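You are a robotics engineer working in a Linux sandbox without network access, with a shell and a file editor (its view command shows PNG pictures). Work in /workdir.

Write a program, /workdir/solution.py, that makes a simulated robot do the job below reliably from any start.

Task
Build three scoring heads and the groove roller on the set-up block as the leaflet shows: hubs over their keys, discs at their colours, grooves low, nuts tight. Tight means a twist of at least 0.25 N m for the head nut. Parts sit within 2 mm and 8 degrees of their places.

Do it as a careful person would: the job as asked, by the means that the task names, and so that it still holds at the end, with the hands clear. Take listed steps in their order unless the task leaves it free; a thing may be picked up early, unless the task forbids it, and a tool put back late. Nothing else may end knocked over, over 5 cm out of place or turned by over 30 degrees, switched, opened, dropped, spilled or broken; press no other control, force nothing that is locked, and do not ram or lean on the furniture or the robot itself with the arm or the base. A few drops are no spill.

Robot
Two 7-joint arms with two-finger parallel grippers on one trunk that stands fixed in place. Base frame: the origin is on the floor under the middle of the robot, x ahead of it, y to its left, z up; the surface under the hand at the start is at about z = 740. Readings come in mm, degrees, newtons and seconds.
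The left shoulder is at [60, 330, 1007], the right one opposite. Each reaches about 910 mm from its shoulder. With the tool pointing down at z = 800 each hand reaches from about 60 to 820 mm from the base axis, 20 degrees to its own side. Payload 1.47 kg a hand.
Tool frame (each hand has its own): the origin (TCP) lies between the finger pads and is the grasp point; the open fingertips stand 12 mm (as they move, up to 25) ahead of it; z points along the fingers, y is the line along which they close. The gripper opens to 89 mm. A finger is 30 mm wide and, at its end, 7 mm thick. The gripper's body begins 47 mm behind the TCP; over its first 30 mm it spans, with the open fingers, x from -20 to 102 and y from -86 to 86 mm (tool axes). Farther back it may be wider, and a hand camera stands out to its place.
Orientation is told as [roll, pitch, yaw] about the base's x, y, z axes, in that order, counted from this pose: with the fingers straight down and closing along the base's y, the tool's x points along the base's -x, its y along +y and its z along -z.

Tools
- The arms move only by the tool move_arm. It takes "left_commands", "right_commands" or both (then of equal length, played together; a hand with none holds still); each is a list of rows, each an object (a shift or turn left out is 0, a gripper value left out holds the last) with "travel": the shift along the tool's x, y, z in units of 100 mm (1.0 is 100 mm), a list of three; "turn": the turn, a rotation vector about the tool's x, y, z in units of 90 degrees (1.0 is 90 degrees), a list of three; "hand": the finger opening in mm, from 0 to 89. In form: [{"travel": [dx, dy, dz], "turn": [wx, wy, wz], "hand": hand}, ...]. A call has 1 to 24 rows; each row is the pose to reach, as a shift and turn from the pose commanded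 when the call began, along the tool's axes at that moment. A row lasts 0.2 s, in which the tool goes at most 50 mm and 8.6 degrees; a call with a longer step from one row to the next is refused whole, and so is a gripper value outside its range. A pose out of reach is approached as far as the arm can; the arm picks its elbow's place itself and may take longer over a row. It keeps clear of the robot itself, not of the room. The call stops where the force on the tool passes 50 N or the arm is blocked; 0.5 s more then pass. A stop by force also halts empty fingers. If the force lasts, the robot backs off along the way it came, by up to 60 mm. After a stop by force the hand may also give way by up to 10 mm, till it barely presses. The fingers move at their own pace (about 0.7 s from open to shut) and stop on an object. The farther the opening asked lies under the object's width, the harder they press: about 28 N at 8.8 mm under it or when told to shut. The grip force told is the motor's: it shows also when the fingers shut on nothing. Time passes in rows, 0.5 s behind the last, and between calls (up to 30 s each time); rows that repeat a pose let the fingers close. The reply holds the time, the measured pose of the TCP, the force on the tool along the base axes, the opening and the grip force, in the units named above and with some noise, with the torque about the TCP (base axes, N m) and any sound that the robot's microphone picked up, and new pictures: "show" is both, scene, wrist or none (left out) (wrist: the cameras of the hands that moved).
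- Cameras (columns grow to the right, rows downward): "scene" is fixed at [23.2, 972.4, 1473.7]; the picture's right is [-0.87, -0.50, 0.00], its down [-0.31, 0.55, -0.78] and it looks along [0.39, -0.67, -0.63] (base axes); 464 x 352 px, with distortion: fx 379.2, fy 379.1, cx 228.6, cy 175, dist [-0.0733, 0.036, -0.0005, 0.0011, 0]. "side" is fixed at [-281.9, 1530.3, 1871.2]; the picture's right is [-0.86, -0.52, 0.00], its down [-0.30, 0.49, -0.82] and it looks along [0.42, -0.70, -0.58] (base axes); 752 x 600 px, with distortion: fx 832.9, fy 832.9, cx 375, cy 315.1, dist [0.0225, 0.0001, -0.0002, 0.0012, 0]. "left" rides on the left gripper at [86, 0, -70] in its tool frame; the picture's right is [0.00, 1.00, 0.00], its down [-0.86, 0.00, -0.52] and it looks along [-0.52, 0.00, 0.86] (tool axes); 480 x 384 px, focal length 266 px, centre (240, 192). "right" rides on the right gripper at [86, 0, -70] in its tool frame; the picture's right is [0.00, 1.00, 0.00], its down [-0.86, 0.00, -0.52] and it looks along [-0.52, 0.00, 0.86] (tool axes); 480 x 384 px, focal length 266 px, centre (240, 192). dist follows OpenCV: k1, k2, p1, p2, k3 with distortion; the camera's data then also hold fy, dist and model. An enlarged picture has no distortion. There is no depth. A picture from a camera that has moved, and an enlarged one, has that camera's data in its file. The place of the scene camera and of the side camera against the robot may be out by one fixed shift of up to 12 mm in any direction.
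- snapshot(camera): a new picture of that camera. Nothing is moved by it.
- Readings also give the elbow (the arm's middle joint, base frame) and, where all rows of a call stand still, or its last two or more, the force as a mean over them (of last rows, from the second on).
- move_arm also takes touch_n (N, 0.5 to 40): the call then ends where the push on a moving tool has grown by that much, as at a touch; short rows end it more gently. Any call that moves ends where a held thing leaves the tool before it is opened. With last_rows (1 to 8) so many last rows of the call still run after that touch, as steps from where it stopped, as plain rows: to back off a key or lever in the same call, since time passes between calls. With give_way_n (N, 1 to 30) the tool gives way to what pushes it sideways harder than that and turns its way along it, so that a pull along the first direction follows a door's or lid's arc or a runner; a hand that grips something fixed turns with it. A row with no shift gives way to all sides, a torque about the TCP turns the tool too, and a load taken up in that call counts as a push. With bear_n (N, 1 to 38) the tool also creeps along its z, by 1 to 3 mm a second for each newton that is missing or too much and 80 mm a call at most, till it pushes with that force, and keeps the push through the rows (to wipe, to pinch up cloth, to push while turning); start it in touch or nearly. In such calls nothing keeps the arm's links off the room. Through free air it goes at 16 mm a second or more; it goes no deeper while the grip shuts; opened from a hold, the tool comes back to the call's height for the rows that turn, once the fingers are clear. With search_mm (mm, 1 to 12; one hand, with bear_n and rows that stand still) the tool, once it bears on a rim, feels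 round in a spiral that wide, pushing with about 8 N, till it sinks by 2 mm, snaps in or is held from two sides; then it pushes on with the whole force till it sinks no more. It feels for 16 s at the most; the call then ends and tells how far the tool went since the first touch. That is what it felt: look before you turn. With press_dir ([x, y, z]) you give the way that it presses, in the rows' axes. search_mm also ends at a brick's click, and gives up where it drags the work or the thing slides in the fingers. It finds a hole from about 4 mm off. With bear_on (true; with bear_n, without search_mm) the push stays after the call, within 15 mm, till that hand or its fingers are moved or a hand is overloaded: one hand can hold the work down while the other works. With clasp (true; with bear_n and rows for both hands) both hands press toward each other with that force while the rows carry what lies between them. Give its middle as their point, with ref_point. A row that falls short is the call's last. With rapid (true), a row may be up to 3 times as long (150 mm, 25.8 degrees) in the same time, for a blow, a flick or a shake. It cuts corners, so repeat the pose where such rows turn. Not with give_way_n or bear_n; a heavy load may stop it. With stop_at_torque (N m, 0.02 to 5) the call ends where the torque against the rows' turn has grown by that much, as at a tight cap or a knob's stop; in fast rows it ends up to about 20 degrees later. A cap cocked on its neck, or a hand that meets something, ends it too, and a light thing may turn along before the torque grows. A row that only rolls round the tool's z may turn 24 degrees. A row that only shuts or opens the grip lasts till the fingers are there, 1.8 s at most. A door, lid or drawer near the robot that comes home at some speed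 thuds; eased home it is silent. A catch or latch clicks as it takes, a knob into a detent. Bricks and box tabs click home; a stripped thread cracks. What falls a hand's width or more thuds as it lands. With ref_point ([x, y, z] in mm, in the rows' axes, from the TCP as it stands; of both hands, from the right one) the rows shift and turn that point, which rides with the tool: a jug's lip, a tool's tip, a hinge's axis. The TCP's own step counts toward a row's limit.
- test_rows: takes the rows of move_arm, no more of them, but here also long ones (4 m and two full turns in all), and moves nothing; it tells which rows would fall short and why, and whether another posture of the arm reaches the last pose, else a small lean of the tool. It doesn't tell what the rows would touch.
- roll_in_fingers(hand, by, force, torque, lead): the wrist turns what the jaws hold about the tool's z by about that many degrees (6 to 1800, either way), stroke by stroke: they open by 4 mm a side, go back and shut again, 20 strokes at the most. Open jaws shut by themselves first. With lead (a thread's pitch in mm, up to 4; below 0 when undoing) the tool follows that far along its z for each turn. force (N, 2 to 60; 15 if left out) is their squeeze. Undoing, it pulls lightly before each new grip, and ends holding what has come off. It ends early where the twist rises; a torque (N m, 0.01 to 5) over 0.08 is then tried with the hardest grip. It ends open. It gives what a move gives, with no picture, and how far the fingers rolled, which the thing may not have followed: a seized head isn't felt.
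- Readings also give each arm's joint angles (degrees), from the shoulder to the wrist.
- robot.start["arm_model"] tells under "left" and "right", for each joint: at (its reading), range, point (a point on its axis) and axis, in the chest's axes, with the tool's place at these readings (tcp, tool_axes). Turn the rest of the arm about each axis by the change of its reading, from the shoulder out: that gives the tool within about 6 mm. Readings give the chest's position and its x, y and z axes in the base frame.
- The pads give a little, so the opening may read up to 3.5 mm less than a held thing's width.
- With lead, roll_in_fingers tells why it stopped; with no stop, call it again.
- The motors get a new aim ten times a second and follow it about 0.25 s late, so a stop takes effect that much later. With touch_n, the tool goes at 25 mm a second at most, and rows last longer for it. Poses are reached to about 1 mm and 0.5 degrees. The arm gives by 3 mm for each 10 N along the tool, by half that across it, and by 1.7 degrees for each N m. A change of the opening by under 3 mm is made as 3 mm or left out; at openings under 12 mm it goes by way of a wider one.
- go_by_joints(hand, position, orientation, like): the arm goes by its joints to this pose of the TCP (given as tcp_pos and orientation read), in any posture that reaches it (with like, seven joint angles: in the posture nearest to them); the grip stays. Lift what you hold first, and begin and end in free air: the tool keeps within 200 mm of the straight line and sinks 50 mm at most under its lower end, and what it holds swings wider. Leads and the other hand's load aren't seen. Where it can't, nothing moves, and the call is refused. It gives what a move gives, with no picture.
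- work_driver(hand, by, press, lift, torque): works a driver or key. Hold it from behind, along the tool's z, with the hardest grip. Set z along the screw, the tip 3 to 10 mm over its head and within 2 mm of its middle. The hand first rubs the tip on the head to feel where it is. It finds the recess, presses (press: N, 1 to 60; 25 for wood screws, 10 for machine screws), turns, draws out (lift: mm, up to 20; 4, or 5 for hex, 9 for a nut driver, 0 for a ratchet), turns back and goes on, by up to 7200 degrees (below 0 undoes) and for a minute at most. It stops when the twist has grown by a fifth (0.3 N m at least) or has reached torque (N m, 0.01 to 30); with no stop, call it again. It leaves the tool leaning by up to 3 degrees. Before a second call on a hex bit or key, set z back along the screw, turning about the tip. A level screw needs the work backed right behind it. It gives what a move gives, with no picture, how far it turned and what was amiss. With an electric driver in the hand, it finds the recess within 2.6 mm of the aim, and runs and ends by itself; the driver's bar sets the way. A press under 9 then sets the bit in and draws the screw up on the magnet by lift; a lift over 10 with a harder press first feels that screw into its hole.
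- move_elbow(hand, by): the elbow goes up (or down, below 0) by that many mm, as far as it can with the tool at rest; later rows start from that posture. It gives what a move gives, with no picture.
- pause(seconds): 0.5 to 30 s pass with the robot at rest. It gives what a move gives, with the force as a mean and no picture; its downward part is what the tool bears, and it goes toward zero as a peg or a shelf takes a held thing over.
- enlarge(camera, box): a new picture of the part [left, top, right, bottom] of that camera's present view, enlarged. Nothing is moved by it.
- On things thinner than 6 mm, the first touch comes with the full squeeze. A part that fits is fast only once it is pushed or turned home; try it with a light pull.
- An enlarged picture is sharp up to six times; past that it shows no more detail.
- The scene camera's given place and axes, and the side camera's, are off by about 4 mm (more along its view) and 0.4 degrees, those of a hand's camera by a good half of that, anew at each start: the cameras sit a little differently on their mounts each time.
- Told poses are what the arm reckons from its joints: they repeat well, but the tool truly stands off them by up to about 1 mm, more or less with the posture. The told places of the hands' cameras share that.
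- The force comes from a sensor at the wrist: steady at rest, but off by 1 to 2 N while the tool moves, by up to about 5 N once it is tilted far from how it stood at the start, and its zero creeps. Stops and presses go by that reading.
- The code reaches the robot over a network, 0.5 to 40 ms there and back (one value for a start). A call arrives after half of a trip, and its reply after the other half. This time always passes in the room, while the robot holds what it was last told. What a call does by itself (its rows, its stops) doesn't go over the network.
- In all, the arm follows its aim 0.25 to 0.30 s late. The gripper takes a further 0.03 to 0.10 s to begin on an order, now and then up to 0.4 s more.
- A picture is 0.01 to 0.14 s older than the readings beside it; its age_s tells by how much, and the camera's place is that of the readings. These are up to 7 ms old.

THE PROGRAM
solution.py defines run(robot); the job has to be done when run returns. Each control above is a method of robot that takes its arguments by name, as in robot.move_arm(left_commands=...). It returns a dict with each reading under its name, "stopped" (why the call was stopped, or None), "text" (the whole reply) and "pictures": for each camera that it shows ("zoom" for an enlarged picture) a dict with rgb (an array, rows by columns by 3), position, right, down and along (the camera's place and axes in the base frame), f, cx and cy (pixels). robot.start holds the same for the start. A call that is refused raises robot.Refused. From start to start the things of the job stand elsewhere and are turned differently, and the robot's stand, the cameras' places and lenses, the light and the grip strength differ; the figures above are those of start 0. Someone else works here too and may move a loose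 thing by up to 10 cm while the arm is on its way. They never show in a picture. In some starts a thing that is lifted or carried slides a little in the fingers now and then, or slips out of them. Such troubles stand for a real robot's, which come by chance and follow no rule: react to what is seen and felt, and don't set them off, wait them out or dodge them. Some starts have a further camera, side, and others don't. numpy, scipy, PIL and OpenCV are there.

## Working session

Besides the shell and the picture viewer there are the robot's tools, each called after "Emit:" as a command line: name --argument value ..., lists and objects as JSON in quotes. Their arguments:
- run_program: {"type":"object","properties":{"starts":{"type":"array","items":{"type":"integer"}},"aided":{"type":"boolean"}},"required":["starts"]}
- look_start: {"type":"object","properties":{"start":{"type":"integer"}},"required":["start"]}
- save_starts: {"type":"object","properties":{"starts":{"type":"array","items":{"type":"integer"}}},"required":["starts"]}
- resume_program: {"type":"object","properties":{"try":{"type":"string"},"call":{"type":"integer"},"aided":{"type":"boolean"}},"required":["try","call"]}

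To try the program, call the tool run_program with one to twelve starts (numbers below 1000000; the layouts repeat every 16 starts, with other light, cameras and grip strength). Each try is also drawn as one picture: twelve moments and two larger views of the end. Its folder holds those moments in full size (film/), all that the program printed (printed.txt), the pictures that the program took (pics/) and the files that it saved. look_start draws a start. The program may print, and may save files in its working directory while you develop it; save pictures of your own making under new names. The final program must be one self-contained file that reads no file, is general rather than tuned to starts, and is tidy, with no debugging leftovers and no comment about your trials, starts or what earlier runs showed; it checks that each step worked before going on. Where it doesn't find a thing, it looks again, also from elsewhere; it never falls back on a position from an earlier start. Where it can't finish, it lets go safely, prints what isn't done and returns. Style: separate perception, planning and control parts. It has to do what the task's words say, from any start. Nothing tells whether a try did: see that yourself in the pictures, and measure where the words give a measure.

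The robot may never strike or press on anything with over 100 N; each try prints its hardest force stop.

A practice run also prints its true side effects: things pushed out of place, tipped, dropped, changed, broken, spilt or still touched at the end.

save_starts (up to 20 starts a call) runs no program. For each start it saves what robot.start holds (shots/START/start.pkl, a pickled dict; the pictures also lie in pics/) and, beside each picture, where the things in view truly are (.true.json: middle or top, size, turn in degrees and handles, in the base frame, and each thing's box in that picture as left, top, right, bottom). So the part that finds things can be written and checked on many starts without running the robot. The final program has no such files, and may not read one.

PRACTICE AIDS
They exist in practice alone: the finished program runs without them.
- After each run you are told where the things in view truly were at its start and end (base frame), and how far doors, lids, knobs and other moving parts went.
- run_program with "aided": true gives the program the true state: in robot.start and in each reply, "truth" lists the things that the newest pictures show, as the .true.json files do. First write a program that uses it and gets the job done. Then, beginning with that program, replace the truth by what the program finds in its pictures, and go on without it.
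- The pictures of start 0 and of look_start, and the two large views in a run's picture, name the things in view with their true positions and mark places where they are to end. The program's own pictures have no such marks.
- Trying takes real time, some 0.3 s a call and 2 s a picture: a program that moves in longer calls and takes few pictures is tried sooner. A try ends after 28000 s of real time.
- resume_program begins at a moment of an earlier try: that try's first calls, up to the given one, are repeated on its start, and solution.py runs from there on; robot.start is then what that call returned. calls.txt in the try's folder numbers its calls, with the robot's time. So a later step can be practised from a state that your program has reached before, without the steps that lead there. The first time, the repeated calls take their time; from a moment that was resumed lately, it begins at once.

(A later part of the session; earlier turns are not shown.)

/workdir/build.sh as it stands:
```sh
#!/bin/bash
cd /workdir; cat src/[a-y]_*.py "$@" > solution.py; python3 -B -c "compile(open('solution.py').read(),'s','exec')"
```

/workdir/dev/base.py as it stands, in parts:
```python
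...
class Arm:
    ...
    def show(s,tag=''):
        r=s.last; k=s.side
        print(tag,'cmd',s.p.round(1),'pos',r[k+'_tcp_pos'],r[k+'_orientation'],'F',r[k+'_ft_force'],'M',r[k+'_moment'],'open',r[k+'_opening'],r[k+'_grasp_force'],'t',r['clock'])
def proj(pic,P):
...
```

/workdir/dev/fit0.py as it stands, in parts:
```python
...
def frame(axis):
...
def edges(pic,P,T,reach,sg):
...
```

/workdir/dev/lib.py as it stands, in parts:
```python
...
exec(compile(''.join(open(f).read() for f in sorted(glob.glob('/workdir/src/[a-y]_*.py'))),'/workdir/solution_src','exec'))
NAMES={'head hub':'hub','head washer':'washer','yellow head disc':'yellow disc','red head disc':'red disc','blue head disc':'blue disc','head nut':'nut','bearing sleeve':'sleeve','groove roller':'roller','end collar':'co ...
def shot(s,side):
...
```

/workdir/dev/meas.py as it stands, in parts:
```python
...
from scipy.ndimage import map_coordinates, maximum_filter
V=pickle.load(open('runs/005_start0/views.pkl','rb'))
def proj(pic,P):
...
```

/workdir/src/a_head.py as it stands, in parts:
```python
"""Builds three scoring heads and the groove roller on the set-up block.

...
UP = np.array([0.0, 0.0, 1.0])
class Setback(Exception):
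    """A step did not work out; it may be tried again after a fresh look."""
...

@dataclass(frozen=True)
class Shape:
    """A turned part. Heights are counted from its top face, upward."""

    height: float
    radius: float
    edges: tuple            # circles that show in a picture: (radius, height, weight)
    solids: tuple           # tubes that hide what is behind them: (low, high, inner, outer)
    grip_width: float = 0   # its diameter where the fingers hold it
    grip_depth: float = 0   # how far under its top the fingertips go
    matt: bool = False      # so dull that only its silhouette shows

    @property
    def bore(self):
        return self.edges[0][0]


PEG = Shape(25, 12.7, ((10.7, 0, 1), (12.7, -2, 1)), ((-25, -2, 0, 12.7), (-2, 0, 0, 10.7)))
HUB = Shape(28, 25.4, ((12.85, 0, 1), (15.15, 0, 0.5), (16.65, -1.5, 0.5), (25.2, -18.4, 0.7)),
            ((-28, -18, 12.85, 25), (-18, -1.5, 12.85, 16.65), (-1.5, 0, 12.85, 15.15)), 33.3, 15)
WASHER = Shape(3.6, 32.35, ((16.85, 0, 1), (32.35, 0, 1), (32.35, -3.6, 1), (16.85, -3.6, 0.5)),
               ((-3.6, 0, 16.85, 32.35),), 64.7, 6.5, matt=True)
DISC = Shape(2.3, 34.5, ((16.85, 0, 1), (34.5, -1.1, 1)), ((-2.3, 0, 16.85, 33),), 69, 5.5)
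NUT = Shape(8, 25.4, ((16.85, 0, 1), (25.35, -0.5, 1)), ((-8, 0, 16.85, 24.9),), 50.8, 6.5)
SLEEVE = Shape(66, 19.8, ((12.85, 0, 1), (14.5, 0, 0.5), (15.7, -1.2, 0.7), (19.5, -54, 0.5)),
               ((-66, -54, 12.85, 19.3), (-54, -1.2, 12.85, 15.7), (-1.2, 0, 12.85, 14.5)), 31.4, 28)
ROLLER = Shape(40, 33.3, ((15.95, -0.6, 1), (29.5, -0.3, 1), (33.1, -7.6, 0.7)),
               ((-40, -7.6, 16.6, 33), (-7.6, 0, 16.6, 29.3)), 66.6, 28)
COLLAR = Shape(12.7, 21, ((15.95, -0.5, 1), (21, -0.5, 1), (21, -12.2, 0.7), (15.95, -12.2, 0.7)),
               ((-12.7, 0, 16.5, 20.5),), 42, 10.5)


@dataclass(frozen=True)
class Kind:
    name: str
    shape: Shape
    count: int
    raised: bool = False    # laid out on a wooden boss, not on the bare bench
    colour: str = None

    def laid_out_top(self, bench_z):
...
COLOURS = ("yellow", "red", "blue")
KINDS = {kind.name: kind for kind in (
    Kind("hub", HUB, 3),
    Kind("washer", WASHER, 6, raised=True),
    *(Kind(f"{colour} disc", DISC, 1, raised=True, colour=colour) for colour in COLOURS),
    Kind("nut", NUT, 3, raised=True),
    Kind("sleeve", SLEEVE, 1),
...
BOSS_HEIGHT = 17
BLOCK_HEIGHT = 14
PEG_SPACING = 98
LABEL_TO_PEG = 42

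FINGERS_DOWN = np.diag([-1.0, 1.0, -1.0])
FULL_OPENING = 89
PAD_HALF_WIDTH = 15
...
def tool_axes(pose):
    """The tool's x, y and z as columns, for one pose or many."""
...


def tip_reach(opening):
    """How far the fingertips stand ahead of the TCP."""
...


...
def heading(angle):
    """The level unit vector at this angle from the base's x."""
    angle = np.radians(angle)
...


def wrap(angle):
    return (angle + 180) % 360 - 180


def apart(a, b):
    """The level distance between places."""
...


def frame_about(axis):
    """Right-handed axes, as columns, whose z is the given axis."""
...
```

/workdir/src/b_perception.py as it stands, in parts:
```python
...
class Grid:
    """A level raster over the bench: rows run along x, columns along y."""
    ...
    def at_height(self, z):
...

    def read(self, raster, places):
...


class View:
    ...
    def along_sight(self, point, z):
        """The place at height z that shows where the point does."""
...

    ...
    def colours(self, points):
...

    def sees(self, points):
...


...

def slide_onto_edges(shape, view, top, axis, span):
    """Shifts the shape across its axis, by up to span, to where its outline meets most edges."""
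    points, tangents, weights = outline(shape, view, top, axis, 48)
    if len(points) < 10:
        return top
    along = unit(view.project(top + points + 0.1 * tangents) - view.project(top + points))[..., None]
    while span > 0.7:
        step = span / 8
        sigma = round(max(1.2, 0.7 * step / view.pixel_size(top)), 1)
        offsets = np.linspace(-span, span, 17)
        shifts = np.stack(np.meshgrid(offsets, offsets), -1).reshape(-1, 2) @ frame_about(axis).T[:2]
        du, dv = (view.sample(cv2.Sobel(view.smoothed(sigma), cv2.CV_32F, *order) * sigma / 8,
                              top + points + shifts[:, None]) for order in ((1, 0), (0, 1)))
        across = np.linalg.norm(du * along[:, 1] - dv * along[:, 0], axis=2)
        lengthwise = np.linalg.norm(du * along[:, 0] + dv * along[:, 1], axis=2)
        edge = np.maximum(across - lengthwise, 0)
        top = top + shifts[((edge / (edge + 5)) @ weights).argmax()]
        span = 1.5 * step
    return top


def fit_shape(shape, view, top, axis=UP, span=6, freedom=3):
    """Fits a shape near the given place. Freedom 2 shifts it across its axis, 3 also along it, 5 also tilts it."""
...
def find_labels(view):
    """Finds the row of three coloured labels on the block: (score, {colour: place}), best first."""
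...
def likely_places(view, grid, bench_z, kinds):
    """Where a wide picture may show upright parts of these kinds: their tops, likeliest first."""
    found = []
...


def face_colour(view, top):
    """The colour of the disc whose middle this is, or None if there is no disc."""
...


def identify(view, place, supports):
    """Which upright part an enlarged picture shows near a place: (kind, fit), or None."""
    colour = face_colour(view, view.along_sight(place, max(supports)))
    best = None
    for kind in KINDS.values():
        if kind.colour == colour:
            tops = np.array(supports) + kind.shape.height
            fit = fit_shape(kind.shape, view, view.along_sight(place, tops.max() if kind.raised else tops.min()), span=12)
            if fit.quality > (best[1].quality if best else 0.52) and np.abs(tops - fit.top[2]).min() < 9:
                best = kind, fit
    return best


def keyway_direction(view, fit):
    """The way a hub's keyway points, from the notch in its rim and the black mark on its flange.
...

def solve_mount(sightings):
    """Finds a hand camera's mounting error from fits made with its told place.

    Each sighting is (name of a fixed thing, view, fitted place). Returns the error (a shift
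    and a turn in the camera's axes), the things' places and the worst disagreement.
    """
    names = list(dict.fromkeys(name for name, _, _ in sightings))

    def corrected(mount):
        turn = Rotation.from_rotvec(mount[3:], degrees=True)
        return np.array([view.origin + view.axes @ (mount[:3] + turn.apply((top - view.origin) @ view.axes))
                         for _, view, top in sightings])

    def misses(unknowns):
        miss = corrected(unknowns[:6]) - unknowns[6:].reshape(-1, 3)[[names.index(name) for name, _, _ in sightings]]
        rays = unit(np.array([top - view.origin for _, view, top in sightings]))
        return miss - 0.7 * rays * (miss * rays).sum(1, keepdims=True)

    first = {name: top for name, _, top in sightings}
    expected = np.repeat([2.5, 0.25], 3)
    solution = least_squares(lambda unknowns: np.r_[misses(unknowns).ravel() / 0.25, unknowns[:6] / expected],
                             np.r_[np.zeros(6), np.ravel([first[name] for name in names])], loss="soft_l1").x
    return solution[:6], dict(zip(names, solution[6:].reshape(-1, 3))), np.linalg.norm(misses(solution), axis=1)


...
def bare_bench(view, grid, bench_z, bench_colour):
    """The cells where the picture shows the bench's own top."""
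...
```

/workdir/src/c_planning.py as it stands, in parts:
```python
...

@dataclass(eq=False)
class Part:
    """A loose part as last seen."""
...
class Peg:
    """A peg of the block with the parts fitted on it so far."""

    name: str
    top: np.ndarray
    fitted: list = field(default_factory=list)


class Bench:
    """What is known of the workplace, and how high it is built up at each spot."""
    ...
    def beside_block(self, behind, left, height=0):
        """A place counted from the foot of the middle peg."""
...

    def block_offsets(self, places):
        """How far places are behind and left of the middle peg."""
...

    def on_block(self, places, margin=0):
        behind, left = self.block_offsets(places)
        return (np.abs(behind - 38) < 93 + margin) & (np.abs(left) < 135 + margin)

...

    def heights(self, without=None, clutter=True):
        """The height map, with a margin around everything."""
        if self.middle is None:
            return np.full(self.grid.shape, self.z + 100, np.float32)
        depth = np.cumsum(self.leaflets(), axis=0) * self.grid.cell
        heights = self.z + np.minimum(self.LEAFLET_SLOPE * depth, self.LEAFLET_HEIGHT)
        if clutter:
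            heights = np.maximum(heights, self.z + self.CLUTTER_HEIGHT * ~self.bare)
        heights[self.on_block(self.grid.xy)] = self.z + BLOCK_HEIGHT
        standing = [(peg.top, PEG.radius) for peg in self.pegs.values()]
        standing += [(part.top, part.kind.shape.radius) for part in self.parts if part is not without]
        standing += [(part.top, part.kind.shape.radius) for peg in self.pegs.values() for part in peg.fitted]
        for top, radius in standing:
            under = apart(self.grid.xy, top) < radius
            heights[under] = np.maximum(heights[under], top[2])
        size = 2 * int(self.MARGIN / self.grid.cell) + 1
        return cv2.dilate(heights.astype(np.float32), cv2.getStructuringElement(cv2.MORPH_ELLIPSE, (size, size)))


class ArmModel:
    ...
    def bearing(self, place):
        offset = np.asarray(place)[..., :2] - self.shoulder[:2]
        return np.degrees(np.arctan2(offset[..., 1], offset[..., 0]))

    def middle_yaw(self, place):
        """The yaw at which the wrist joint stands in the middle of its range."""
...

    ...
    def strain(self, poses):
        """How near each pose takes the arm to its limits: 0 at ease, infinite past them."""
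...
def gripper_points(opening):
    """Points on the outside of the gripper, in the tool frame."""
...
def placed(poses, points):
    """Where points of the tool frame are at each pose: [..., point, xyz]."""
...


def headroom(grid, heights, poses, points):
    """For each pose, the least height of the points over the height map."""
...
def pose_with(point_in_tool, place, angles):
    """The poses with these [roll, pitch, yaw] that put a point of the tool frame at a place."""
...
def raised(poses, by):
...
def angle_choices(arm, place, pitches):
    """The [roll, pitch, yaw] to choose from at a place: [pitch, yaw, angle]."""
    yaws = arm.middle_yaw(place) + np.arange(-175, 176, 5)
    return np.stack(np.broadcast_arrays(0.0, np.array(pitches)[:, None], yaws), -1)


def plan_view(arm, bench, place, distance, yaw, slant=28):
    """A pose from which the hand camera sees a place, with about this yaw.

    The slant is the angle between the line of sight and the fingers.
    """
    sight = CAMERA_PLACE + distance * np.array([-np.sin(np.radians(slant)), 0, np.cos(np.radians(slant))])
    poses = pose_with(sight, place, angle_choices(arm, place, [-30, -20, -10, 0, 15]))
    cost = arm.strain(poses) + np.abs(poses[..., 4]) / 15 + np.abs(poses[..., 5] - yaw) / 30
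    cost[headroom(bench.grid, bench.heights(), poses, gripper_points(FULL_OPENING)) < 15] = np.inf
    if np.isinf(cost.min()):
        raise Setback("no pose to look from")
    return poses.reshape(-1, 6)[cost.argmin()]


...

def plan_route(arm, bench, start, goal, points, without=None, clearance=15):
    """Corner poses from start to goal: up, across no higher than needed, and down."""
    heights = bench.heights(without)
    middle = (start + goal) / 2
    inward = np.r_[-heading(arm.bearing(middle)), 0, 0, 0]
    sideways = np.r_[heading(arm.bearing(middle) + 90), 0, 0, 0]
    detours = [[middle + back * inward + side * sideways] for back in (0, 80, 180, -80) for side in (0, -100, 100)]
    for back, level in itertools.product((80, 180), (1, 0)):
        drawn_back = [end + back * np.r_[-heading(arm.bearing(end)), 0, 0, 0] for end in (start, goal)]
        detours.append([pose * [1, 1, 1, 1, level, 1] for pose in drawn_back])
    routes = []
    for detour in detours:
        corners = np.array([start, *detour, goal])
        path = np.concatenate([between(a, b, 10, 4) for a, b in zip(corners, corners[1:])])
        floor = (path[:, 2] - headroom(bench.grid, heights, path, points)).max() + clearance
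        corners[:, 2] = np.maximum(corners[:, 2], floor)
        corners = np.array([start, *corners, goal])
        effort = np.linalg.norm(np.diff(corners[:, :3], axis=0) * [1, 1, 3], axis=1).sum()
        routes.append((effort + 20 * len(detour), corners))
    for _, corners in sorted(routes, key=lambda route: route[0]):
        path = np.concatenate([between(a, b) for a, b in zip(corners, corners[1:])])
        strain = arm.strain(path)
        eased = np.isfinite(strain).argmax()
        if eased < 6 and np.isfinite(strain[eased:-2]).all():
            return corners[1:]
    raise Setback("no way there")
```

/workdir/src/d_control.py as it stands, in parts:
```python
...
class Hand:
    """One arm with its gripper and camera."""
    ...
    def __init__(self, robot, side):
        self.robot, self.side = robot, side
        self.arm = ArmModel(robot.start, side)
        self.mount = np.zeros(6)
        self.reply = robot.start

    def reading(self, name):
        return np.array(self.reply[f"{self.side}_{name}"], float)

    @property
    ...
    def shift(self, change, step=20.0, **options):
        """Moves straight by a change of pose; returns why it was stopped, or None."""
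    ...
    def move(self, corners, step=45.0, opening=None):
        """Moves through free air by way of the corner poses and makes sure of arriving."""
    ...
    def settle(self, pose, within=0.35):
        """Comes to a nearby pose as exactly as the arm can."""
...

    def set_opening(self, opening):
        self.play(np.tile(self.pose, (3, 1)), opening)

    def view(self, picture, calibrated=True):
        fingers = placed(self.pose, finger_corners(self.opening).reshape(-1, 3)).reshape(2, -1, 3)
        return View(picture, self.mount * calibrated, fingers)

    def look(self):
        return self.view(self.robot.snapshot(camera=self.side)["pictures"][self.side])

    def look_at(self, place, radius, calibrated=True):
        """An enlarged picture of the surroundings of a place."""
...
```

View /tmp/a.png

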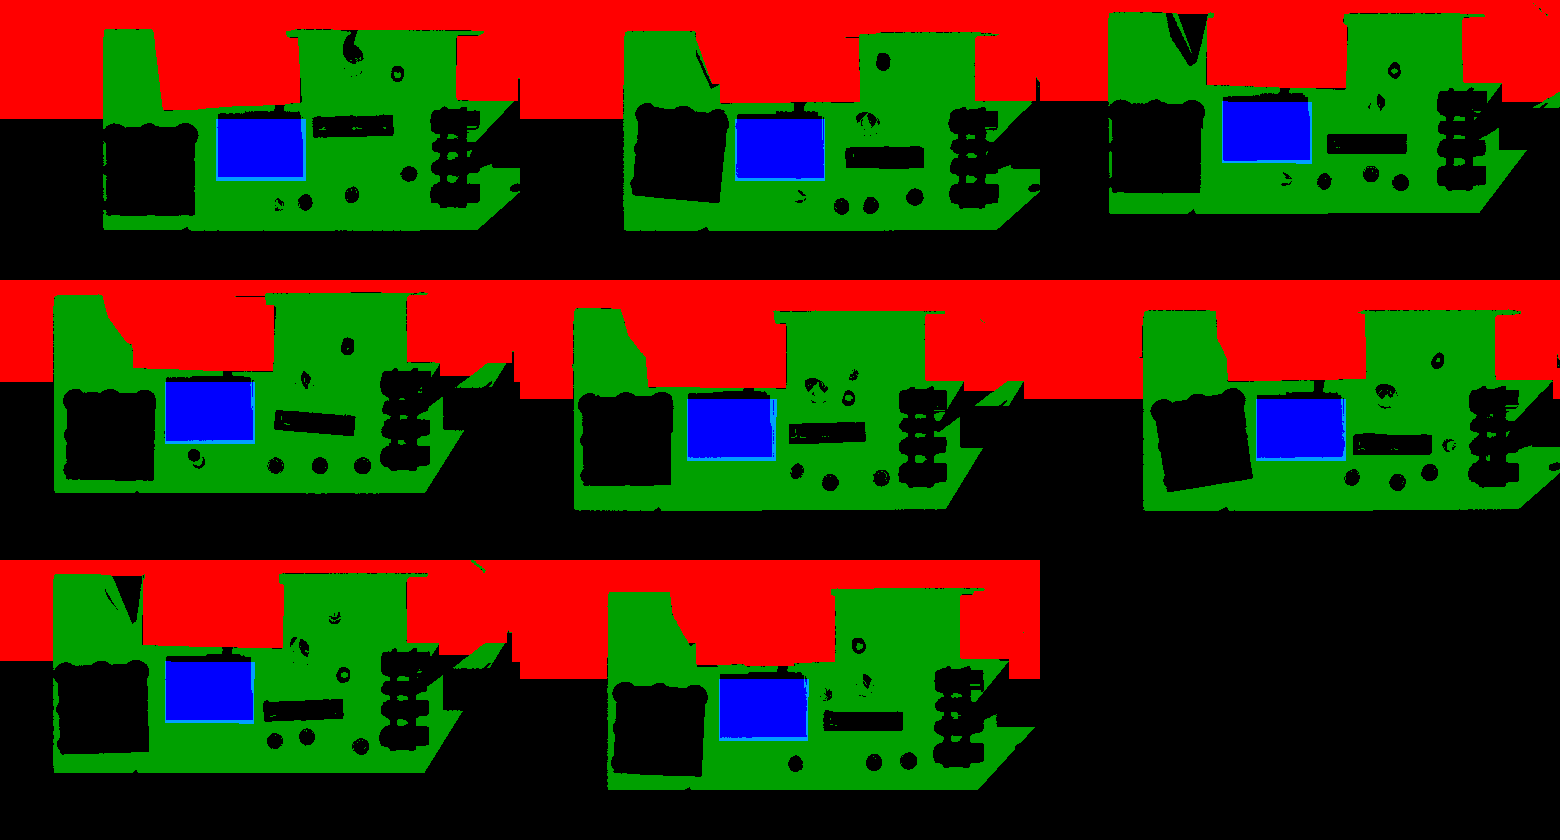

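```bash
cd /workdir && python3 - <<'EOF'
p='src/c_planning.py'; s=open(p).read()
s=s.replace("@dataclass\nclass Peg:","@dataclass(eq=False)\nclass Peg:")
s=s.replace('''    fitted: list = field(default_factory=list)
''','''    length: float
    fitted: list = field(default_factory=list)

    def entry_z(self):
        """The height at which the next part meets the peg, or the hub or sleeve that sits on it."""
        return self.fitted[0].top[2] if self.fitted else self.top[2]

    def seat(self, shape):
        """Where the top of the next part comes to lie."""
        below = self.fitted[0].kind.shape.shoulder if self.fitted else 0
        below += sum(part.kind.shape.height for part in self.fitted[1:])
        return self.top + (below + shape.height - self.length) * UP
''')
s=s.replace("def heights(self, without=None, clutter=True):","def heights(self, without=(), clutter=True):")
s=s.replace('''        standing = [(peg.top, PEG.radius) for peg in self.pegs.values()]
        standing += [(part.top, part.kind.shape.radius) for part in self.parts if part is not without]
        standing += [(part.top, part.kind.shape.radius) for peg in self.pegs.values() for part in peg.fitted]
        for top, radius in standing:
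''','''        for top, radius in self.standing(without):
''')
s=s.replace('''    def heights(self,''','''    def standing(self, without=()):
        """The top and radius of each peg and part, but for the pegs and parts given."""
        pegs = [peg for peg in self.pegs.values() if peg not in without]
        parts = [part for part in self.parts if part not in without] + [part for peg in pegs for part in peg.fitted]
        return [(peg.top, PEG.radius) for peg in pegs] + [(part.top, part.kind.shape.radius) for part in parts]

    def free_spots(self, room):
        """The cells with this much bare bench all around."""
        free = self.bare & ~self.on_block(self.grid.xy)
        for top, radius in self.standing():
            free &= apart(self.grid.xy, top) > radius + 10
        free = cv2.medianBlur(free.astype(np.uint8), 3)
        return self.grid.xy[cv2.distanceTransform(free, cv2.DIST_L2, 5) * self.grid.cell > room]

    def heights(self,''')
s=s.replace("(np.abs(behind - 38) < 93 + margin) & (np.abs(left) < 135 + margin)","(np.abs(behind - 41) < 93 + margin) & (np.abs(left) < 135 + margin)")
s=s.replace("points, without=None, clearance=15)","points, without=(), clearance=15)")
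s=s.replace('''def plan_view(arm,''','''@dataclass
class Hold:
    """How a part lies in a hand: its top, axis and keyway in the tool frame."""

    part: Part
    top: np.ndarray
    axis: np.ndarray
    keyway: np.ndarray = None

    def poses(self, top, yaws):
        """The poses with these yaws that hold the part upright with its top at a place."""
        x, y, z = FINGERS_DOWN @ self.axis
        angles = np.broadcast_arrays(np.degrees(np.arctan2(y, z)), -np.degrees(np.arcsin(x)), yaws)
        return pose_with(self.top, top, np.stack(angles, -1))

    def keyway_at_yaw_zero(self):
        return direction_of(tool_axes(self.poses(self.part.top, 0.0)) @ self.keyway)

    def points(self):
        """Points on the part's underside, in the tool frame."""
        shape = self.part.kind.shape
        rim = heading(np.arange(0, 360, 30)) @ frame_about(self.axis).T
        return self.top - shape.height * self.axis + np.concatenate([rim * shape.radius, rim * shape.radius / 2])


def intended_hold(part, pitch):
    """The hold with the tool pitched so far; the further it is, the nearer the pads' lower corners are to the axis."""
    shape = part.kind.shape
    axis = tool_axes([0, 0, 0, 0, pitch, 0]).T @ UP
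    crossing = np.clip(-0.35 * pitch, -11, 11)
    corner_drop = (PAD_HALF_WIDTH - abs(crossing)) * abs(axis[0])
    return Hold(part, [crossing, 0, tip_reach(shape.grip_width)] + (shape.grip_depth - corner_drop) * axis, axis)


def stance_costs(arm, bench, heights, hold, top, yaws, lift):
    """What it costs to stand the held part at a place with each yaw, coming down from so far above."""
    poses = hold.poses(top, yaws)
    points = gripper_points(hold.part.kind.shape.approach_opening)
    room = headroom(bench.grid, heights, poses, points[points[:, 2] < -10])
    tips = placed(poses, points[points[:, 2] >= -10])
    cost = arm.strain(np.stack([poses, raised(poses, lift)])).max(0) + np.maximum(15 - room, 0) / 5
    if top[2] - hold.part.kind.shape.height < bench.z + 3:
        cost += 6 * (~bench.grid.read(bench.bare, tips)).mean(-1)
    under_tips = bench.grid.read(heights, tips)
    return np.where((room > 0) & ((tips[..., 2] > under_tips) | (under_tips <= bench.z)).all(-1), cost, np.inf)


def yaw_choices(arm, place):
    return arm.middle_yaw(place) + np.arange(-175, 176, 5)


@dataclass
class Carry:
    """A way to take a part from where it is to a goal."""

    cost: float
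    hold: Hold
    pick_yaw: float
    goal: np.ndarray
    goal_yaw: float


def plan_carry(arm, bench, part, goals, pitches, peg=None):
    """The best way to take the part to one of the goals (tops, the preferred ones first), or None."""
    heights = bench.heights((part, peg), clutter=False)
    shape, pick_yaws = part.kind.shape, yaw_choices(arm, part.top)
    holds = [intended_hold(part, pitch) for pitch in pitches]
    picks = [stance_costs(arm, bench, heights, hold, part.top, pick_yaws, 60) + abs(pitch) / 8
             for hold, pitch in zip(holds, pitches)]
    best = None
    for hold, pick in sorted(zip(holds, picks), key=lambda choice: choice[1].min()):
        for rank, goal in enumerate(goals):
            if pick.min() + rank / 4 >= (best.cost if best else np.inf):
                break
            goal_yaws = yaw_choices(arm, goal)
            lift = peg.entry_z() + shape.height + 10 - goal[2] if peg else 40
            turns = goal_yaws - pick_yaws[:, None]
            cost = pick[:, None] + stance_costs(arm, bench, heights, hold, goal, goal_yaws, lift) + np.abs(turns) / 90 + rank / 4
            if peg and shape is HUB:
                cost[np.abs(wrap(part.keyway + turns - bench.front)) > 2.51] = np.inf
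            if peg:
                wanted = arm.bearing(goal) + (115 if shape is NUT else 35)
                cost += np.abs(goal_yaws - wanted) / (5 if shape is NUT else 60)
            i, j = np.unravel_index(cost.argmin(), cost.shape)
            if cost[i, j] < (best.cost if best else np.inf):
                best = Carry(cost[i, j], hold, pick_yaws[i], goal, goal_yaws[j])
    return best


def plan_set_down_spots(bench, part, towards, arm):
    """Free places on the bench, within easy reach of an arm, on the part's way towards a place: its tops there."""
    spots = bench.free_spots(part.kind.shape.radius + 22)
    spots = spots[(np.abs(apart(spots, arm.shoulder) - 490) < 180) & (bench.block_offsets(spots)[0] < 110)]
    chosen = []
    for spot in spots[np.argsort(apart(spots, part.top) + apart(spots, towards))]:
        if len(chosen) < 12 and all(apart(spot, other) > 45 for other in chosen):
            chosen.append(np.r_[spot, bench.z + part.kind.shape.height])
    return chosen


def plan_view(arm,''')
s=s.replace('''    yaws = arm.middle_yaw(place) + np.arange(-175, 176, 5)
    return np.stack(np.broadcast_arrays(0.0, np.array(pitches)[:, None], yaws), -1)
''','''    return np.stack(np.broadcast_arrays(0.0, np.array(pitches)[:, None], yaw_choices(arm, place)), -1)
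''')
s=s.replace('''        offset = np.asarray(place)[..., :2] - self.shoulder[:2]
        return np.degrees(np.arctan2(offset[..., 1], offset[..., 0]))
''','''        return direction_of(np.asarray(place)[..., :2] - self.shoulder[:2])
''')
open(p,'w').write(s)

p='src/a_head.py'; s=open(p).read()
s=s.replace('''    @property
    def bore(self):
        return self.edges[0][0]
''','''    shoulder: float = 0     # how far over its foot the parts that go on it rest

    @property
    def approach_opening(self):
        return self.grip_width + 18
''').replace("silhouette shows\n\n    shoulder","silhouette shows\n    shoulder")
s=s.replace("33.3, 15)","33.3, 15, shoulder=10)").replace("31.4, 28)","31.4, 28, shoulder=12)")
s=s.replace('''def wrap(angle):''','''def direction_of(vector):
    return np.degrees(np.arctan2(vector[..., 1], vector[..., 0]))


def wrap(angle):''')
s=s.replace("LABEL_TO_PEG = 42\n","LABEL_TO_PEG = 42\nSHORT_PEG, TALL_PEG = 25, 52\nTALL_PEG_PLACE = (94, -48)      # behind and left of the middle peg\n")
open(p,'w').write(s)

p='src/d_control.py'; s=open(p).read()
s=s.replace("        self.reply = robot.start\n","        self.reply = robot.start\n        self.calibrated = False\n        self.bench_colour = None\n        self.hold = None\n")
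s=s.replace('''    def set_opening(self, opening):''','''    def lower(self, by, step, force):
        """Goes straight down until the tool meets this force; returns how far short it stopped."""
        goal = self.pose[2] - by
        self.shift(np.r_[0, 0, -by, 0, 0, 0], step, touch_n=force)
        return self.pose[2] - goal

    def raise_elbow(self):
        if abs(self.reading("joint angles")[2]) > 30:
            self.reply = self.robot.move_elbow(hand=self.side, by=300)

    def set_opening(self, opening):''')
open(p,'w').write(s)
EOF
cat > src/e_job.py <<'EOF'
class Explorer:
    """Moves the hands about to learn where the block and the parts are."""

    def __init__(self, robot):
        self.robot = robot
        self.left, self.right = Hand(robot, "left"), Hand(robot, "right")
        self.bench = Bench()

    def park(self, hand):
        """Takes a hand out to its own side, clear of the work."""
        outward = 40 * hand.arm.sign
        pose = np.r_[hand.arm.shoulder[:2] + 360 * heading(outward)[:2], self.bench.z + 220, 0, 0, outward + 45 * hand.arm.sign]
        if apart(hand.pose, pose) > 20:
            hand.move(plan_route(hand.arm, self.bench, hand.pose, pose, gripper_points(FULL_OPENING)))

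    def travel(self, hand, goal, opening=None, without=()):
        """Takes a hand, with what it holds, over everything to a pose."""
        other = self.right if hand is self.left else self.left
        if hand.arm.sign * (goal[1] - other.pose[1]) < 420:
            self.park(other)
        if hand.hold is None:
            hand.raise_elbow()
        points = gripper_points(max(hand.opening, opening or 0))
        if hand.hold:
            points = np.vstack([points, hand.hold.points()])
        route = plan_route(hand.arm, self.bench, hand.pose, goal, points, without, 8 if hand.hold else 20)
        hand.move(route, step=30 if hand.hold else 45, opening=opening)

    def stand_to_see(self, hand, place, distance, yaw=0, slant=28):
        self.travel(hand, plan_view(hand.arm, self.bench, place, distance, yaw, slant), FULL_OPENING)

    def label_views(self):
        for hand in (self.left, self.right):
            yield hand.view(self.robot.start["pictures"][hand.side])
        for x, y in itertools.product((500, 620, 400), (200, 0, 400)):
            self.stand_to_see(self.left, np.array([x, y, self.bench.z]), 380)
            yield self.left.look()

    def find_block(self):
        """Finds the block by its labels, then measures its pegs."""
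        for view in self.label_views():
            for score, labels in find_labels(view)[:1]:
                if score > 0.03:
                    self.sketch_block(labels)
                    try:
                        return self.measure_pegs()
                    except Setback:
                        self.bench = Bench()
        raise Setback("the set-up block was not found")

    def sketch_block(self, labels):
        bench = self.bench
        right_label, middle_label, left_label = sorted(labels.values(), key=lambda place: place[1])
        bench.front = direction_of(left_label - right_label) + 90
        bench.middle = np.mean([right_label, middle_label, left_label], 0) - LABEL_TO_PEG * heading(bench.front)[:2]
        places = {colour: (0, PEG_SPACING * np.round(bench.block_offsets(place)[1] / PEG_SPACING), SHORT_PEG)
                  for colour, place in labels.items()}
        for name, (behind, left, length) in {**places, "tall": (*TALL_PEG_PLACE, TALL_PEG)}.items():
            bench.pegs[name] = Peg(name, bench.beside_block(behind, left, BLOCK_HEIGHT + length), length)
        self.stand_to_see(self.left, bench.beside_block(-40, 0), 330)
        self.map_bench(self.left)

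    def calibrate(self, hand, things, stances):
        """Looks at things that stand still from several sides, to learn how the camera sits on the hand.

        Things are {name: (shape, rough top)}, stances are (name, distance, yaw). Returns the things' tops.
        """
        sightings, tops = [], {name: top for name, (_, top) in things.items()}
        for name, distance, yaw in stances:
            shape = things[name][0]
            self.stand_to_see(hand, tops[name], distance, yaw, slant=33)
            view = hand.look_at(tops[name], shape.radius + 16, calibrated=False)
            fit = fit_shape(shape, view, tops[name], span=12)
            if fit.quality > 0.5 and np.linalg.norm(fit.top - tops[name]) < 18:
                sightings.append((name, view, fit.top))
        while len(sightings) >= 0.7 * len(stances) and {name for name, _, _ in sightings} == set(things):
            mount, tops, misses = solve_mount(sightings)
            if misses.max() < 0.9:
                hand.mount, hand.calibrated = mount, True
                return tops
            del sightings[misses.argmax()]
        raise Setback(f"the pictures of the {hand.side} hand do not agree")

    def measure_pegs(self):
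        bench = self.bench
        left, middle, right = sorted(COLOURS, key=lambda colour: -bench.pegs[colour].top[1])
        stances = [(left, 170, 20), (middle, 170, 20), (right, 170, 20), ("tall", 150, 10), ("tall", 180, 60),
                   (right, 170, 95), (left, 170, 105), (middle, 170, 100), (middle, 170, 190), (middle, 170, 280),
                   (middle, 280, 200), (middle, 280, 20)]
        tops = self.calibrate(self.left, {name: (PEG, peg.top) for name, peg in bench.pegs.items()}, stances)
        if max(abs(apart(tops[end], tops[middle]) - PEG_SPACING) for end in (left, right)) > 6:
            raise Setback("these are not the block's pegs")
        for name, peg in bench.pegs.items():
            peg.top = tops[name]
        bench.middle, bench.front = tops[middle], direction_of(tops[left] - tops[right]) + 90
        bench.z = np.mean([peg.top[2] - peg.length for peg in bench.pegs.values()]) - BLOCK_HEIGHT

    def calibrate_right(self):
        hand = self.right
        for part in sorted((part for part in self.bench.parts if part.kind.shape in (NUT, HUB)),
                           key=lambda part: apart(part.top, hand.arm.shoulder) + 150 * (part.kind.shape is HUB))[:3]:
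            stances = [("part", distance, hand.arm.middle_yaw(part.top) + turn)
                       for distance, turn in ((190, 150), (190, 60), (190, -30), (190, -120), (280, 0), (280, 150))]
            try:
                part.top = self.calibrate(hand, {"part": (part.kind.shape, part.top)}, stances)["part"]
                return
            except Setback:
                continue

    def map_bench(self, hand):
        """Takes a wide picture and notes where it shows bare bench."""
        bench, view = self.bench, hand.look()
        if hand.bench_colour is None:
            behind, left = bench.block_offsets(bench.grid.xy)
            strip = bench.grid.at_height(bench.z)[(np.abs(behind + 125) < 60) & (np.abs(left + 135) < 265)]
            hand.bench_colour = np.median(view.colours(strip[view.sees(strip)]), axis=0)
        bench.bare |= bare_bench(view, bench.grid, bench.z, hand.bench_colour)
        return view

    def missing(self):
        """The kinds of which not all parts are accounted for."""
        known = self.bench.parts + [part for peg in self.bench.pegs.values() for part in peg.fitted]
        return [kind for kind in KINDS.values() if sum(part.kind is kind for part in known) < kind.count]

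    def look_for_parts(self, hand):
        """Notes the parts, not known yet, that a hand sees from where it is."""
        bench, view = self.bench, self.map_bench(hand)
        grid = Grid(view.origin[:2] - 420, view.origin[:2] + 480, 1.5)
        leaflets, tried = bench.leaflets(), []
        for place in likely_places(view, grid, bench.z, self.missing()):
            behind, left = bench.block_offsets(place)
            taken = [top for top, _ in bench.standing()] + tried
            if (behind < -215 or abs(left) > 620 or bench.grid.read(leaflets, place) or len(tried) > 8 or not self.missing()
                    or any(apart(view.along_sight(place, top[2]), top) < 28 for top in taken)):
                continue
            close = hand.look_at(place - 8 * UP, 52)
            kind, fit = identify(close, place, bench.z + np.array([0, BOSS_HEIGHT])) or (None, None)
            if kind in self.missing() and all(apart(fit.top, top) > 30 for top, _ in bench.standing()):
                bench.parts.append(Part(kind, fit.top))
                self.note(bench.parts[-1], close, fit)
            else:
                tried.append(place)

    def note(self, part, view, fit):
        """Takes over what an enlarged picture shows of a part."""
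        tops = self.bench.z + part.kind.shape.height + np.array([0, BOSS_HEIGHT])
        top_z = tops[np.abs(tops - fit.top[2]).argmin()]
        near = abs(top_z - fit.top[2]) < 0.02 * np.linalg.norm(fit.top - view.origin)
        part.top = view.along_sight(fit.top, top_z) if near else fit.top
        if part.kind.shape is HUB:
            part.keyway = direction_of(keyway_direction(view, fit)[0])

    def survey(self):
        for hand, behind, left in ((self.left, -40, 0), (self.left, -40, 310), (self.left, 70, 310),
                                   (self.right, -40, -260), (self.right, -40, -430), (self.right, 170, -370)):
            self.stand_to_see(hand, self.bench.beside_block(behind, left), 330)
            self.look_for_parts(hand)

    def search(self, kind, near):
        """Looks for a part of a kind, first around a place and then all over the bench."""
        bench = self.bench
        spots = [bench.beside_block(behind, left) for behind in (-110, 20, 150) for left in (-450, -280, -100, 100, 300)]
        spots = [bench.beside_block(270, -350), *spots]
        spots = [np.r_[near[:2], bench.z], *sorted(spots, key=lambda spot: apart(spot, near))]
        for yaw_from_middle, spot in itertools.product((150, 90), spots):
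            hand = self.left if apart(spot, self.left.arm.shoulder) < apart(spot, self.right.arm.shoulder) + 120 else self.right
            try:
                self.stand_to_see(hand, spot, 290, hand.arm.middle_yaw(spot) - hand.arm.sign * yaw_from_middle, slant=22)
            except Setback:
                continue
            self.look_for_parts(hand)
            if any(part.kind is kind for part in bench.parts):
                return
        raise Setback(f"no {kind.name} was found")


class Fitter(Explorer):
    """Carries the parts to their pegs and fits them."""

    ATTEMPTS = 6

    def sight(self, hand, shape, top, axis=UP, span=8, freedom=3):
        view = hand.look_at(top - axis * shape.height / 3, max(shape.radius, shape.height / 1.6) + span + 4)
        return view, fit_shape(shape, view, top, axis, span, freedom)

    def check_place(self, hand, part, span):
        """Makes sure that a part is where it was seen, and measures it anew."""
        view, fit = self.sight(hand, part.kind.shape, part.top, span=span)
        if fit.quality < 0.45 or abs(fit.top[2] - part.top[2]) > 8 or face_colour(view, fit.top) != part.kind.colour:
            self.bench.parts.remove(part)
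            raise Setback(f"the {part.kind.name} is no longer where it was")
        self.note(part, view, fit)

    def pick(self, hand, carry):
        part = carry.hold.part
        shape = part.kind.shape
        hover = shape.grip_depth + 22
        self.travel(hand, raised(carry.hold.poses(part.top, carry.pick_yaw), hover), shape.approach_opening)
        self.check_place(hand, part, 12)
        hand.settle(raised(carry.hold.poses(part.top, carry.pick_yaw), hover - 12), within=0.7)
        if hand.lower(hand.pose[2] - carry.hold.poses(part.top, carry.pick_yaw)[2], 3, 5) > 2.5:
            raise Setback(f"the fingers met something beside the {part.kind.name}")
        self.check_place(hand, part, 4)
        axes = tool_axes(hand.pose)
        top = (part.top - hand.pose[:3]) @ axes
        if np.abs(top - carry.hold.top).max() > 5:
            raise Setback(f"the {part.kind.name} is not between the fingers")
        hand.set_opening(shape.grip_width - 10)
        hand.hold = Hold(part, top * [1, 0, 1], UP @ axes, None if part.keyway is None else heading(part.keyway) @ axes)
        self.bench.parts.remove(part)
        hand.lower(-12, 4, 20)
        self.check_grip(hand)

    def check_grip(self, hand):
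        part = hand.hold.part
        part.top = placed(hand.pose, hand.hold.top[None])[0]
        if not -4 < hand.opening - part.kind.shape.grip_width < 2:
            raise Setback(f"the {part.kind.name} is not in the {hand.side} hand")

    def measure_hold(self, hand):
        """Looks how the part really lies between the fingers."""
        self.check_grip(hand)
        hold, pose = hand.hold, hand.pose
        shape, axes = hold.part.kind.shape, tool_axes(pose)
        view, fit = self.sight(hand, shape, hold.part.top, axes @ hold.axis, span=6, freedom=5)
        if fit.axis @ axes @ hold.axis > np.cos(np.radians(2)) and shape is not SLEEVE:
            fit = fit_shape(shape, view, fit.top, axes @ hold.axis, span=0)
        if fit.quality < 0.35:
            raise Setback(f"the {hold.part.kind.name} cannot be made out in the hand")
        hold.top, hold.axis = (fit.top - pose[:3]) @ axes, fit.axis @ axes
        if shape is HUB:
            hold.keyway = keyway_direction(view, fit)[0] @ axes

    def let_go(self, hand):
        shape = hand.hold.part.kind.shape
        hand.set_opening(shape.grip_width + 14)
        hand.hold = None
        hand.move(raised(hand.pose, shape.grip_depth + 22), step=15)

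    def set_down(self, hand, top, yaw):
        """Stands the held part on the bench."""
        hold = hand.hold
        self.travel(hand, raised(hold.poses(top, yaw), 10))
        self.measure_hold(hand)
        hand.settle(raised(hold.poses(top, yaw), 6), within=1)
        hand.lower(11, 1.5, 4)
        self.check_grip(hand)
        if hold.keyway is not None:
            hold.part.keyway = direction_of(tool_axes(hand.pose) @ hold.keyway)
        self.bench.parts.append(hold.part)
        self.let_go(hand)
        self.check_place(hand, hold.part, 6)

    def hand_over(self, part, peg):
        """The right hand brings a part to where the left one reaches it."""
        if not self.right.calibrated:
            self.calibrate_right()
        spots = plan_set_down_spots(self.bench, part, peg.top, self.left.arm)
        carry = plan_carry(self.right.arm, self.bench, part, spots, (0, -8, -15, 10, 20, 30, 38, 45))
        if carry is None:
            raise Setback(f"the {part.kind.name} is out of reach")
        self.pick(self.right, carry)
        self.set_down(self.right, carry.goal, carry.goal_yaw)

    def pose_over_peg(self, hold, peg, yaw, gap, offset=(0, 0)):
        if hold.keyway is not None:
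            yaw += wrap(self.bench.front - hold.keyway_at_yaw_zero() - yaw)
        return hold.poses(np.r_[peg.top[:2] + offset, peg.entry_z() + hold.part.kind.shape.height + gap], yaw)

    def slide_on(self, hand, peg, yaw):
        """Lowers the held part over the peg until it rests, or as far as the fingers can take it."""
        hold = hand.hold
        shape = hold.part.kind.shape
        self.travel(hand, self.pose_over_peg(hold, peg, yaw, 9))
        end_z = peg.seat(shape)[2]
        if shape is NUT:
            end_z = peg.entry_z() + shape.height - 3
        elif peg.fitted and peg.fitted[-1].kind.shape.radius > shape.grip_width / 2:
            end_z += max(shape.grip_depth - shape.height, 0)
        for offset in ((0, 0), (0, 0), (1, 0), (-1, 0), (0, 1), (0, -1)):
            self.measure_hold(hand)
            hand.settle(self.pose_over_peg(hold, peg, yaw, 2, offset))
            for force in (5, 10):
                hand.lower(placed(hand.pose, hold.top[None])[0, 2] - end_z + 2, 1.5, force)
                self.check_grip(hand)
                if hold.part.top[2] < end_z + 1.5:
                    return
            hand.move(raised(hand.pose, peg.entry_z() + shape.height + 6 - hold.part.top[2]), step=4)
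        raise Setback(f"the {hold.part.kind.name} does not go on the {peg.name} peg")

    def tighten(self, hand, peg):
        for _ in range(3):
            hand.reply = self.robot.roll_in_fingers(hand=hand.side, by=1800, force=15, torque=0.35, lead=1.5)
            if hand.reply["stopped"]:
                return

    def is_seated(self, hand, kind, peg):
        seat = peg.seat(kind.shape)
        _, fit = self.sight(hand, kind.shape, seat, span=3)
        return fit.quality > 0.4 and apart(fit.top, seat) < 2 and abs(fit.top[2] - seat[2]) < 2

    def fit_once(self, kind, peg):
        bench, hand = self.bench, self.left
        part = min((part for part in bench.parts if part.kind is kind), key=lambda part: apart(part.top, hand.arm.shoulder))
        pitches = (0,) if kind.shape is NUT else (0, -8, -15, 10)
        carry = plan_carry(hand.arm, bench, part, [peg.seat(kind.shape)], pitches, peg)
        if carry is None:
            self.hand_over(part, peg)
            carry = plan_carry(hand.arm, bench, part, [peg.seat(kind.shape)], pitches, peg)
        if carry is None:
            raise Setback(f"the {kind.name} cannot be gripped where it is")
        self.pick(hand, carry)
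        self.slide_on(hand, peg, carry.goal_yaw)
        if kind.shape is NUT:
            self.tighten(hand, peg)
        self.let_go(hand)
        self.is_seated(hand, kind, peg)
        peg.fitted.append(Part(kind, peg.seat(kind.shape)))

    def fit(self, kind, peg):
        for _ in range(self.ATTEMPTS):
            try:
                if not any(part.kind is kind for part in self.bench.parts):
                    self.search(kind, peg.top)
                return self.fit_once(kind, peg)
            except Setback as setback:
                print(f"{kind.name} for the {peg.name} peg: {setback}")
                if self.left.hold or self.right.hold:
                    raise
                for hand in (self.left, self.right):
                    hand.move(raised(hand.pose, max(self.bench.z + 120 - hand.pose[2], 0)))
        raise Setback(f"the {kind.name} could not be fitted")


def leaflet_steps():
    """(kind, peg) in the leaflet's order."""
    layers = ("hub", "washer", "{} disc", "washer", "nut")
    heads = [(layer.format(colour), colour) for layer in layers for colour in COLOURS]
    return heads + [(name, "tall") for name in ("sleeve", "roller", "collar")]


def run(robot):
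    fitter, steps = Fitter(robot), leaflet_steps()
    try:
        fitter.find_block()
        fitter.survey()
        while steps:
            name, peg = steps[0]
            fitter.fit(KINDS[name], fitter.bench.pegs[peg])
            steps.pop(0)
    except (Setback, robot.Refused) as problem:
        print(f"Stopped: {problem}. Not done:", ", ".join(f"{name} on the {peg} peg" for name, peg in steps))
    for hand in (fitter.left, fitter.right):
        fitter.park(hand)
EOF
cat > dev/x_log.py <<'EOF'


# ---- development logging (not part of the final program) ----
import functools, pickle, traceback
_LOG=open('log.txt','w',buffering=1); _S=dict(n=0,pic=0,truth={},clock=0,depth=0,views=[])
_NAMES={'head hub':'hub','head washer':'washer','yellow head disc':'yellow disc','red head disc':'red disc','blue head disc':'blue disc','head nut':'nut','bearing sleeve':'sleeve','groove roller':'roller','end collar':'collar'}
def _f(x):
    if isinstance(x,np.ndarray): return '['+' '.join('%.1f'%v for v in x.ravel()[:9])+']' if np.abs(x).max()>1.01 else '['+' '.join('%.3f'%v for v in x.ravel()[:9])+']'
    if isinstance(x,(float,np.floating)): return '%.2f'%x
    if isinstance(x,Hand): return x.side
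    if isinstance(x,Kind): return x.name
    if isinstance(x,Shape): return next((k.name.split()[-1] for k in KINDS.values() if k.shape is x),'peg')
    if isinstance(x,Peg): return x.name+'-peg'
    if isinstance(x,Part): return x.kind.name+_f(x.top)+(' key%.0f'%x.keyway if x.keyway is not None else '')
    if isinstance(x,Fit): return 'fit%s lean%.1f q%.2f'%(_f(x.top),x.lean,x.quality)
    if isinstance(x,View): return 'V%s'%getattr(x,'no','')
    if isinstance(x,Hold): return 'hold%s ax%s'%(_f(x.top),_f(x.axis))
    if isinstance(x,Carry): return 'carry c%.1f %s %s yaw%.0f -> %s yaw%.0f'%(x.cost,_f(x.hold.part),_f(x.hold),x.pick_yaw,_f(x.goal),x.goal_yaw)
    if isinstance(x,(tuple,list)): return '('+', '.join(_f(v) for v in x[:4])+')'
    if isinstance(x,dict): return '{'+', '.join('%s:%s'%(k,_f(v)) for k,v in x.items())+'}'
    if isinstance(x,(Bench,ArmModel,Explorer)): return ''
    return str(x)
def log(*a): _LOG.write('%4d %6.1f %s%s\n'%(_S['n'],_S['clock'],' '*_S['depth'],' '.join(v if isinstance(v,str) else _f(v) for v in a)))
def _trace(owner,name,enter=False,after=None):
    fn=owner[name] if isinstance(owner,dict) else getattr(owner,name,None)
    if fn is None: return
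    @functools.wraps(fn)
    def w(*a,**k):
        args=' '.join(_f(v) for v in a)
        if enter: log('>'+name,args); _S['depth']+=1
        try: r=fn(*a,**k)
        except Exception as e:
            log('!'+name,'' if enter else args,repr(e)); raise
        finally: _S['depth']-=enter
        if not enter or after: log(name,'' if enter else args,'=',r,after(*a) if after else '')
        return r
    if isinstance(owner,dict): owner[name]=w
    else: setattr(owner,name,w)
_st=lambda h,*a:'pose%s F%s M%.2f open%.1f'%(_f(h.pose),_f(h.reading('ft_force')),h.reading('moment')[2],h.opening)
for _n in ('fit','pick','slide_on','set_down','hand_over','search','tighten','calibrate','look_for_parts','recover','stand_up','let_go','take_off','press_home','work_in'): _trace(Fitter,_n,True)
for _n in ('sight','is_seated','note','measure_twist'): _trace(Fitter,_n)
_trace(Fitter,'measure_hold',after=lambda s,h,*a:_f(h.hold))
for _n in ('lower','set_opening','wiggle'): _trace(Hand,_n,after=_st)
_trace(Hand,'settle',after=lambda h,p,*a:'miss'+_f(h.pose-p))
for _n in ('identify','plan_carry','solve_mount'): _trace(globals(),_n)
_view=Hand.view
def _v(self,picture,calibrated=True):
    v=_view(self,picture,calibrated); v.no=len(_S['views']); _S['views'].append(dict(pic={k:(cv2.imencode('.png',x)[1] if k=='rgb' else x) for k,x in picture.items()},pose=self.pose,opening=self.opening,mount=self.mount*calibrated,truth=_S.get('last_truth'),call=_S['n'])); return v
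Hand.view=_v
class _Robot:
    def __init__(s,r): s._r=r; s.start=r.start; s.Refused=r.Refused
    def __getattr__(s,name):
        def call(**k):
            r=getattr(s._r,name)(**k); _S['n']+=1; _S['clock']=r.get('clock',_S['clock'])
            if r.get('truth'): _S['last_truth']=[(_NAMES[t['name']],t['centre'],t['yaw'],t['tilt']) for t in r['truth'] if t['name'] in _NAMES]
            extra=[l for l in r['text'].split('\n') if l and not l.startswith(('left_','right_','chest','clock','pictures','picture'))] if name not in('enlarge','snapshot') else []
            if extra or r.get('stopped'): log('  ~'+name,' | '.join(extra)[:330].replace('the force on the tool changed by as much as was asked; the commanded pose now lies on the row\'s line','TOUCH'))
            return r
        return call
_run=run
def run(robot):
    try: _run(_Robot(robot))
    except Exception: log(traceback.format_exc()); raise
    finally: log('end'); pickle.dump(_S['views'],open('views.pkl','wb'))
EOF
./build.sh dev/x_log.py
```

```text
(no output)
```

Emit:
run_program --starts '[0]'

```text
start 0: the program crashed; ended at 96 s after 77 calls; force stops 0; side effects: head hub is still touched; picture: runs/013_start0/film.png
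truly, at the start (base frame, mm): head hub middle [403.0, 60.0, 754.0], turned -109.0 degrees; head washer middle [412.0, 629.0, 759.0], turned -87.0 degrees; yellow head disc middle [613.0, 543.0, 758.0], turned -87.0 degrees; head washer middle [418.0, 531.0, 759.0], turned -87.0 degrees; head hub middle [470.0, -59.0, 754.0], turned 20.0 degrees; head washer middle [423.0, 433.0, 759.0], turned -87.0 degrees; red head disc middle [619.0, 445.0, 758.0], turned -17.0 degrees; head washer middle [510.0, 635.0, 759.0], turned -87.0 degrees; head hub middle [428.0, -138.0, 754.0], turned 105.0 degrees; head washer middle [516.0, 537.0, 759.0], turned -87.0 degrees; blue head disc middle [608.0, 640.0, 758.0], turned 53.0 degrees; head washer middle [521.0, 439.0, 759.0], turned -87.0 degrees; bearing sleeve middle [437.0, 140.0, 773.0], turned -160.0 degrees; groove roller middle [656.0, -142.0, 760.0], turned 128.0 degrees; end collar middle [695.0, -237.0, 746.0], turned -58.0 degrees; head nut middle [563.0, 6.0, 761.0], turned -94.0 degrees
truly, at the end (base frame, mm): head hub middle [548.0, 316.0, 798.0], turned -172.0 degrees; head washer middle [412.0, 629.0, 759.0], turned -87.0 degrees; yellow head disc middle [613.0, 543.0, 758.0], turned -87.0 degrees; head washer middle [418.0, 531.0, 759.0], turned -87.0 degrees; head hub middle [470.0, -59.0, 754.0], turned 20.0 degrees; head washer middle [423.0, 433.0, 759.0], turned -87.0 degrees; red head disc middle [619.0, 445.0, 758.0], turned -17.0 degrees; head washer middle [510.0, 635.0, 759.0], turned -87.0 degrees; head hub middle [428.0, -138.0, 754.0], turned 105.0 degrees; head washer middle [516.0, 537.0, 759.0], turned -87.0 degrees; blue head disc middle [608.0, 640.0, 758.0], turned 53.0 degrees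; head washer middle [521.0, 439.0, 759.0], turned -87.0 degrees; bearing sleeve middle [437.0, 140.0, 773.0], turned -160.0 degrees; groove roller middle [656.0, -142.0, 760.0], turned 128.0 degrees; end collar middle [695.0, -237.0, 746.0], turned -58.0 degrees; head nut middle [563.0, 6.0, 761.0], turned -94.0 degrees
hub for the yellow peg: the left hand did not arrive (out of reach)
Stopped: the left hand did not arrive (out of reach). Not done: hub on the yellow peg, hub on the red peg, hub on the blue peg, washer on the yellow peg, washer on the red peg, washer on the blue peg, yellow disc on the yellow peg, red disc on the red peg, blue disc on the blue peg, washer on the yellow peg, washer on the red peg, washer on the blue peg, nut on the yellow peg, nut on the red peg, nut on the blue peg, sleeve on the tall peg, roller on the tall peg, collar on the tall peg
Traceback (most recent call last):
  File "solution.py", line 1323, in run
    try: _run(_Robot(robot))
         ~~~~^^^^^^^^^^^^^^^
  File "solution.py", line 1261, in run
    fitter.park(hand)
    ~~~~~~~~~~~^^^^^^
  File "solution.py", line 921, in park
    hand.move(plan_route(hand.arm, self.bench, hand.pose, pose, gripper_points(FULL_OPENING)))
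              ~~~~~~~~~~^^^^^^^^^^^^^^^^^^^^^^^^^^^^^^^^^^^^^^^^^^^^^^^^^^^^^^^^^^^^^^^^^^^^^
  File "solution.py", line 804, in plan_route
    raise Setback("no way there")
<run_path>.Setback: no way there
```

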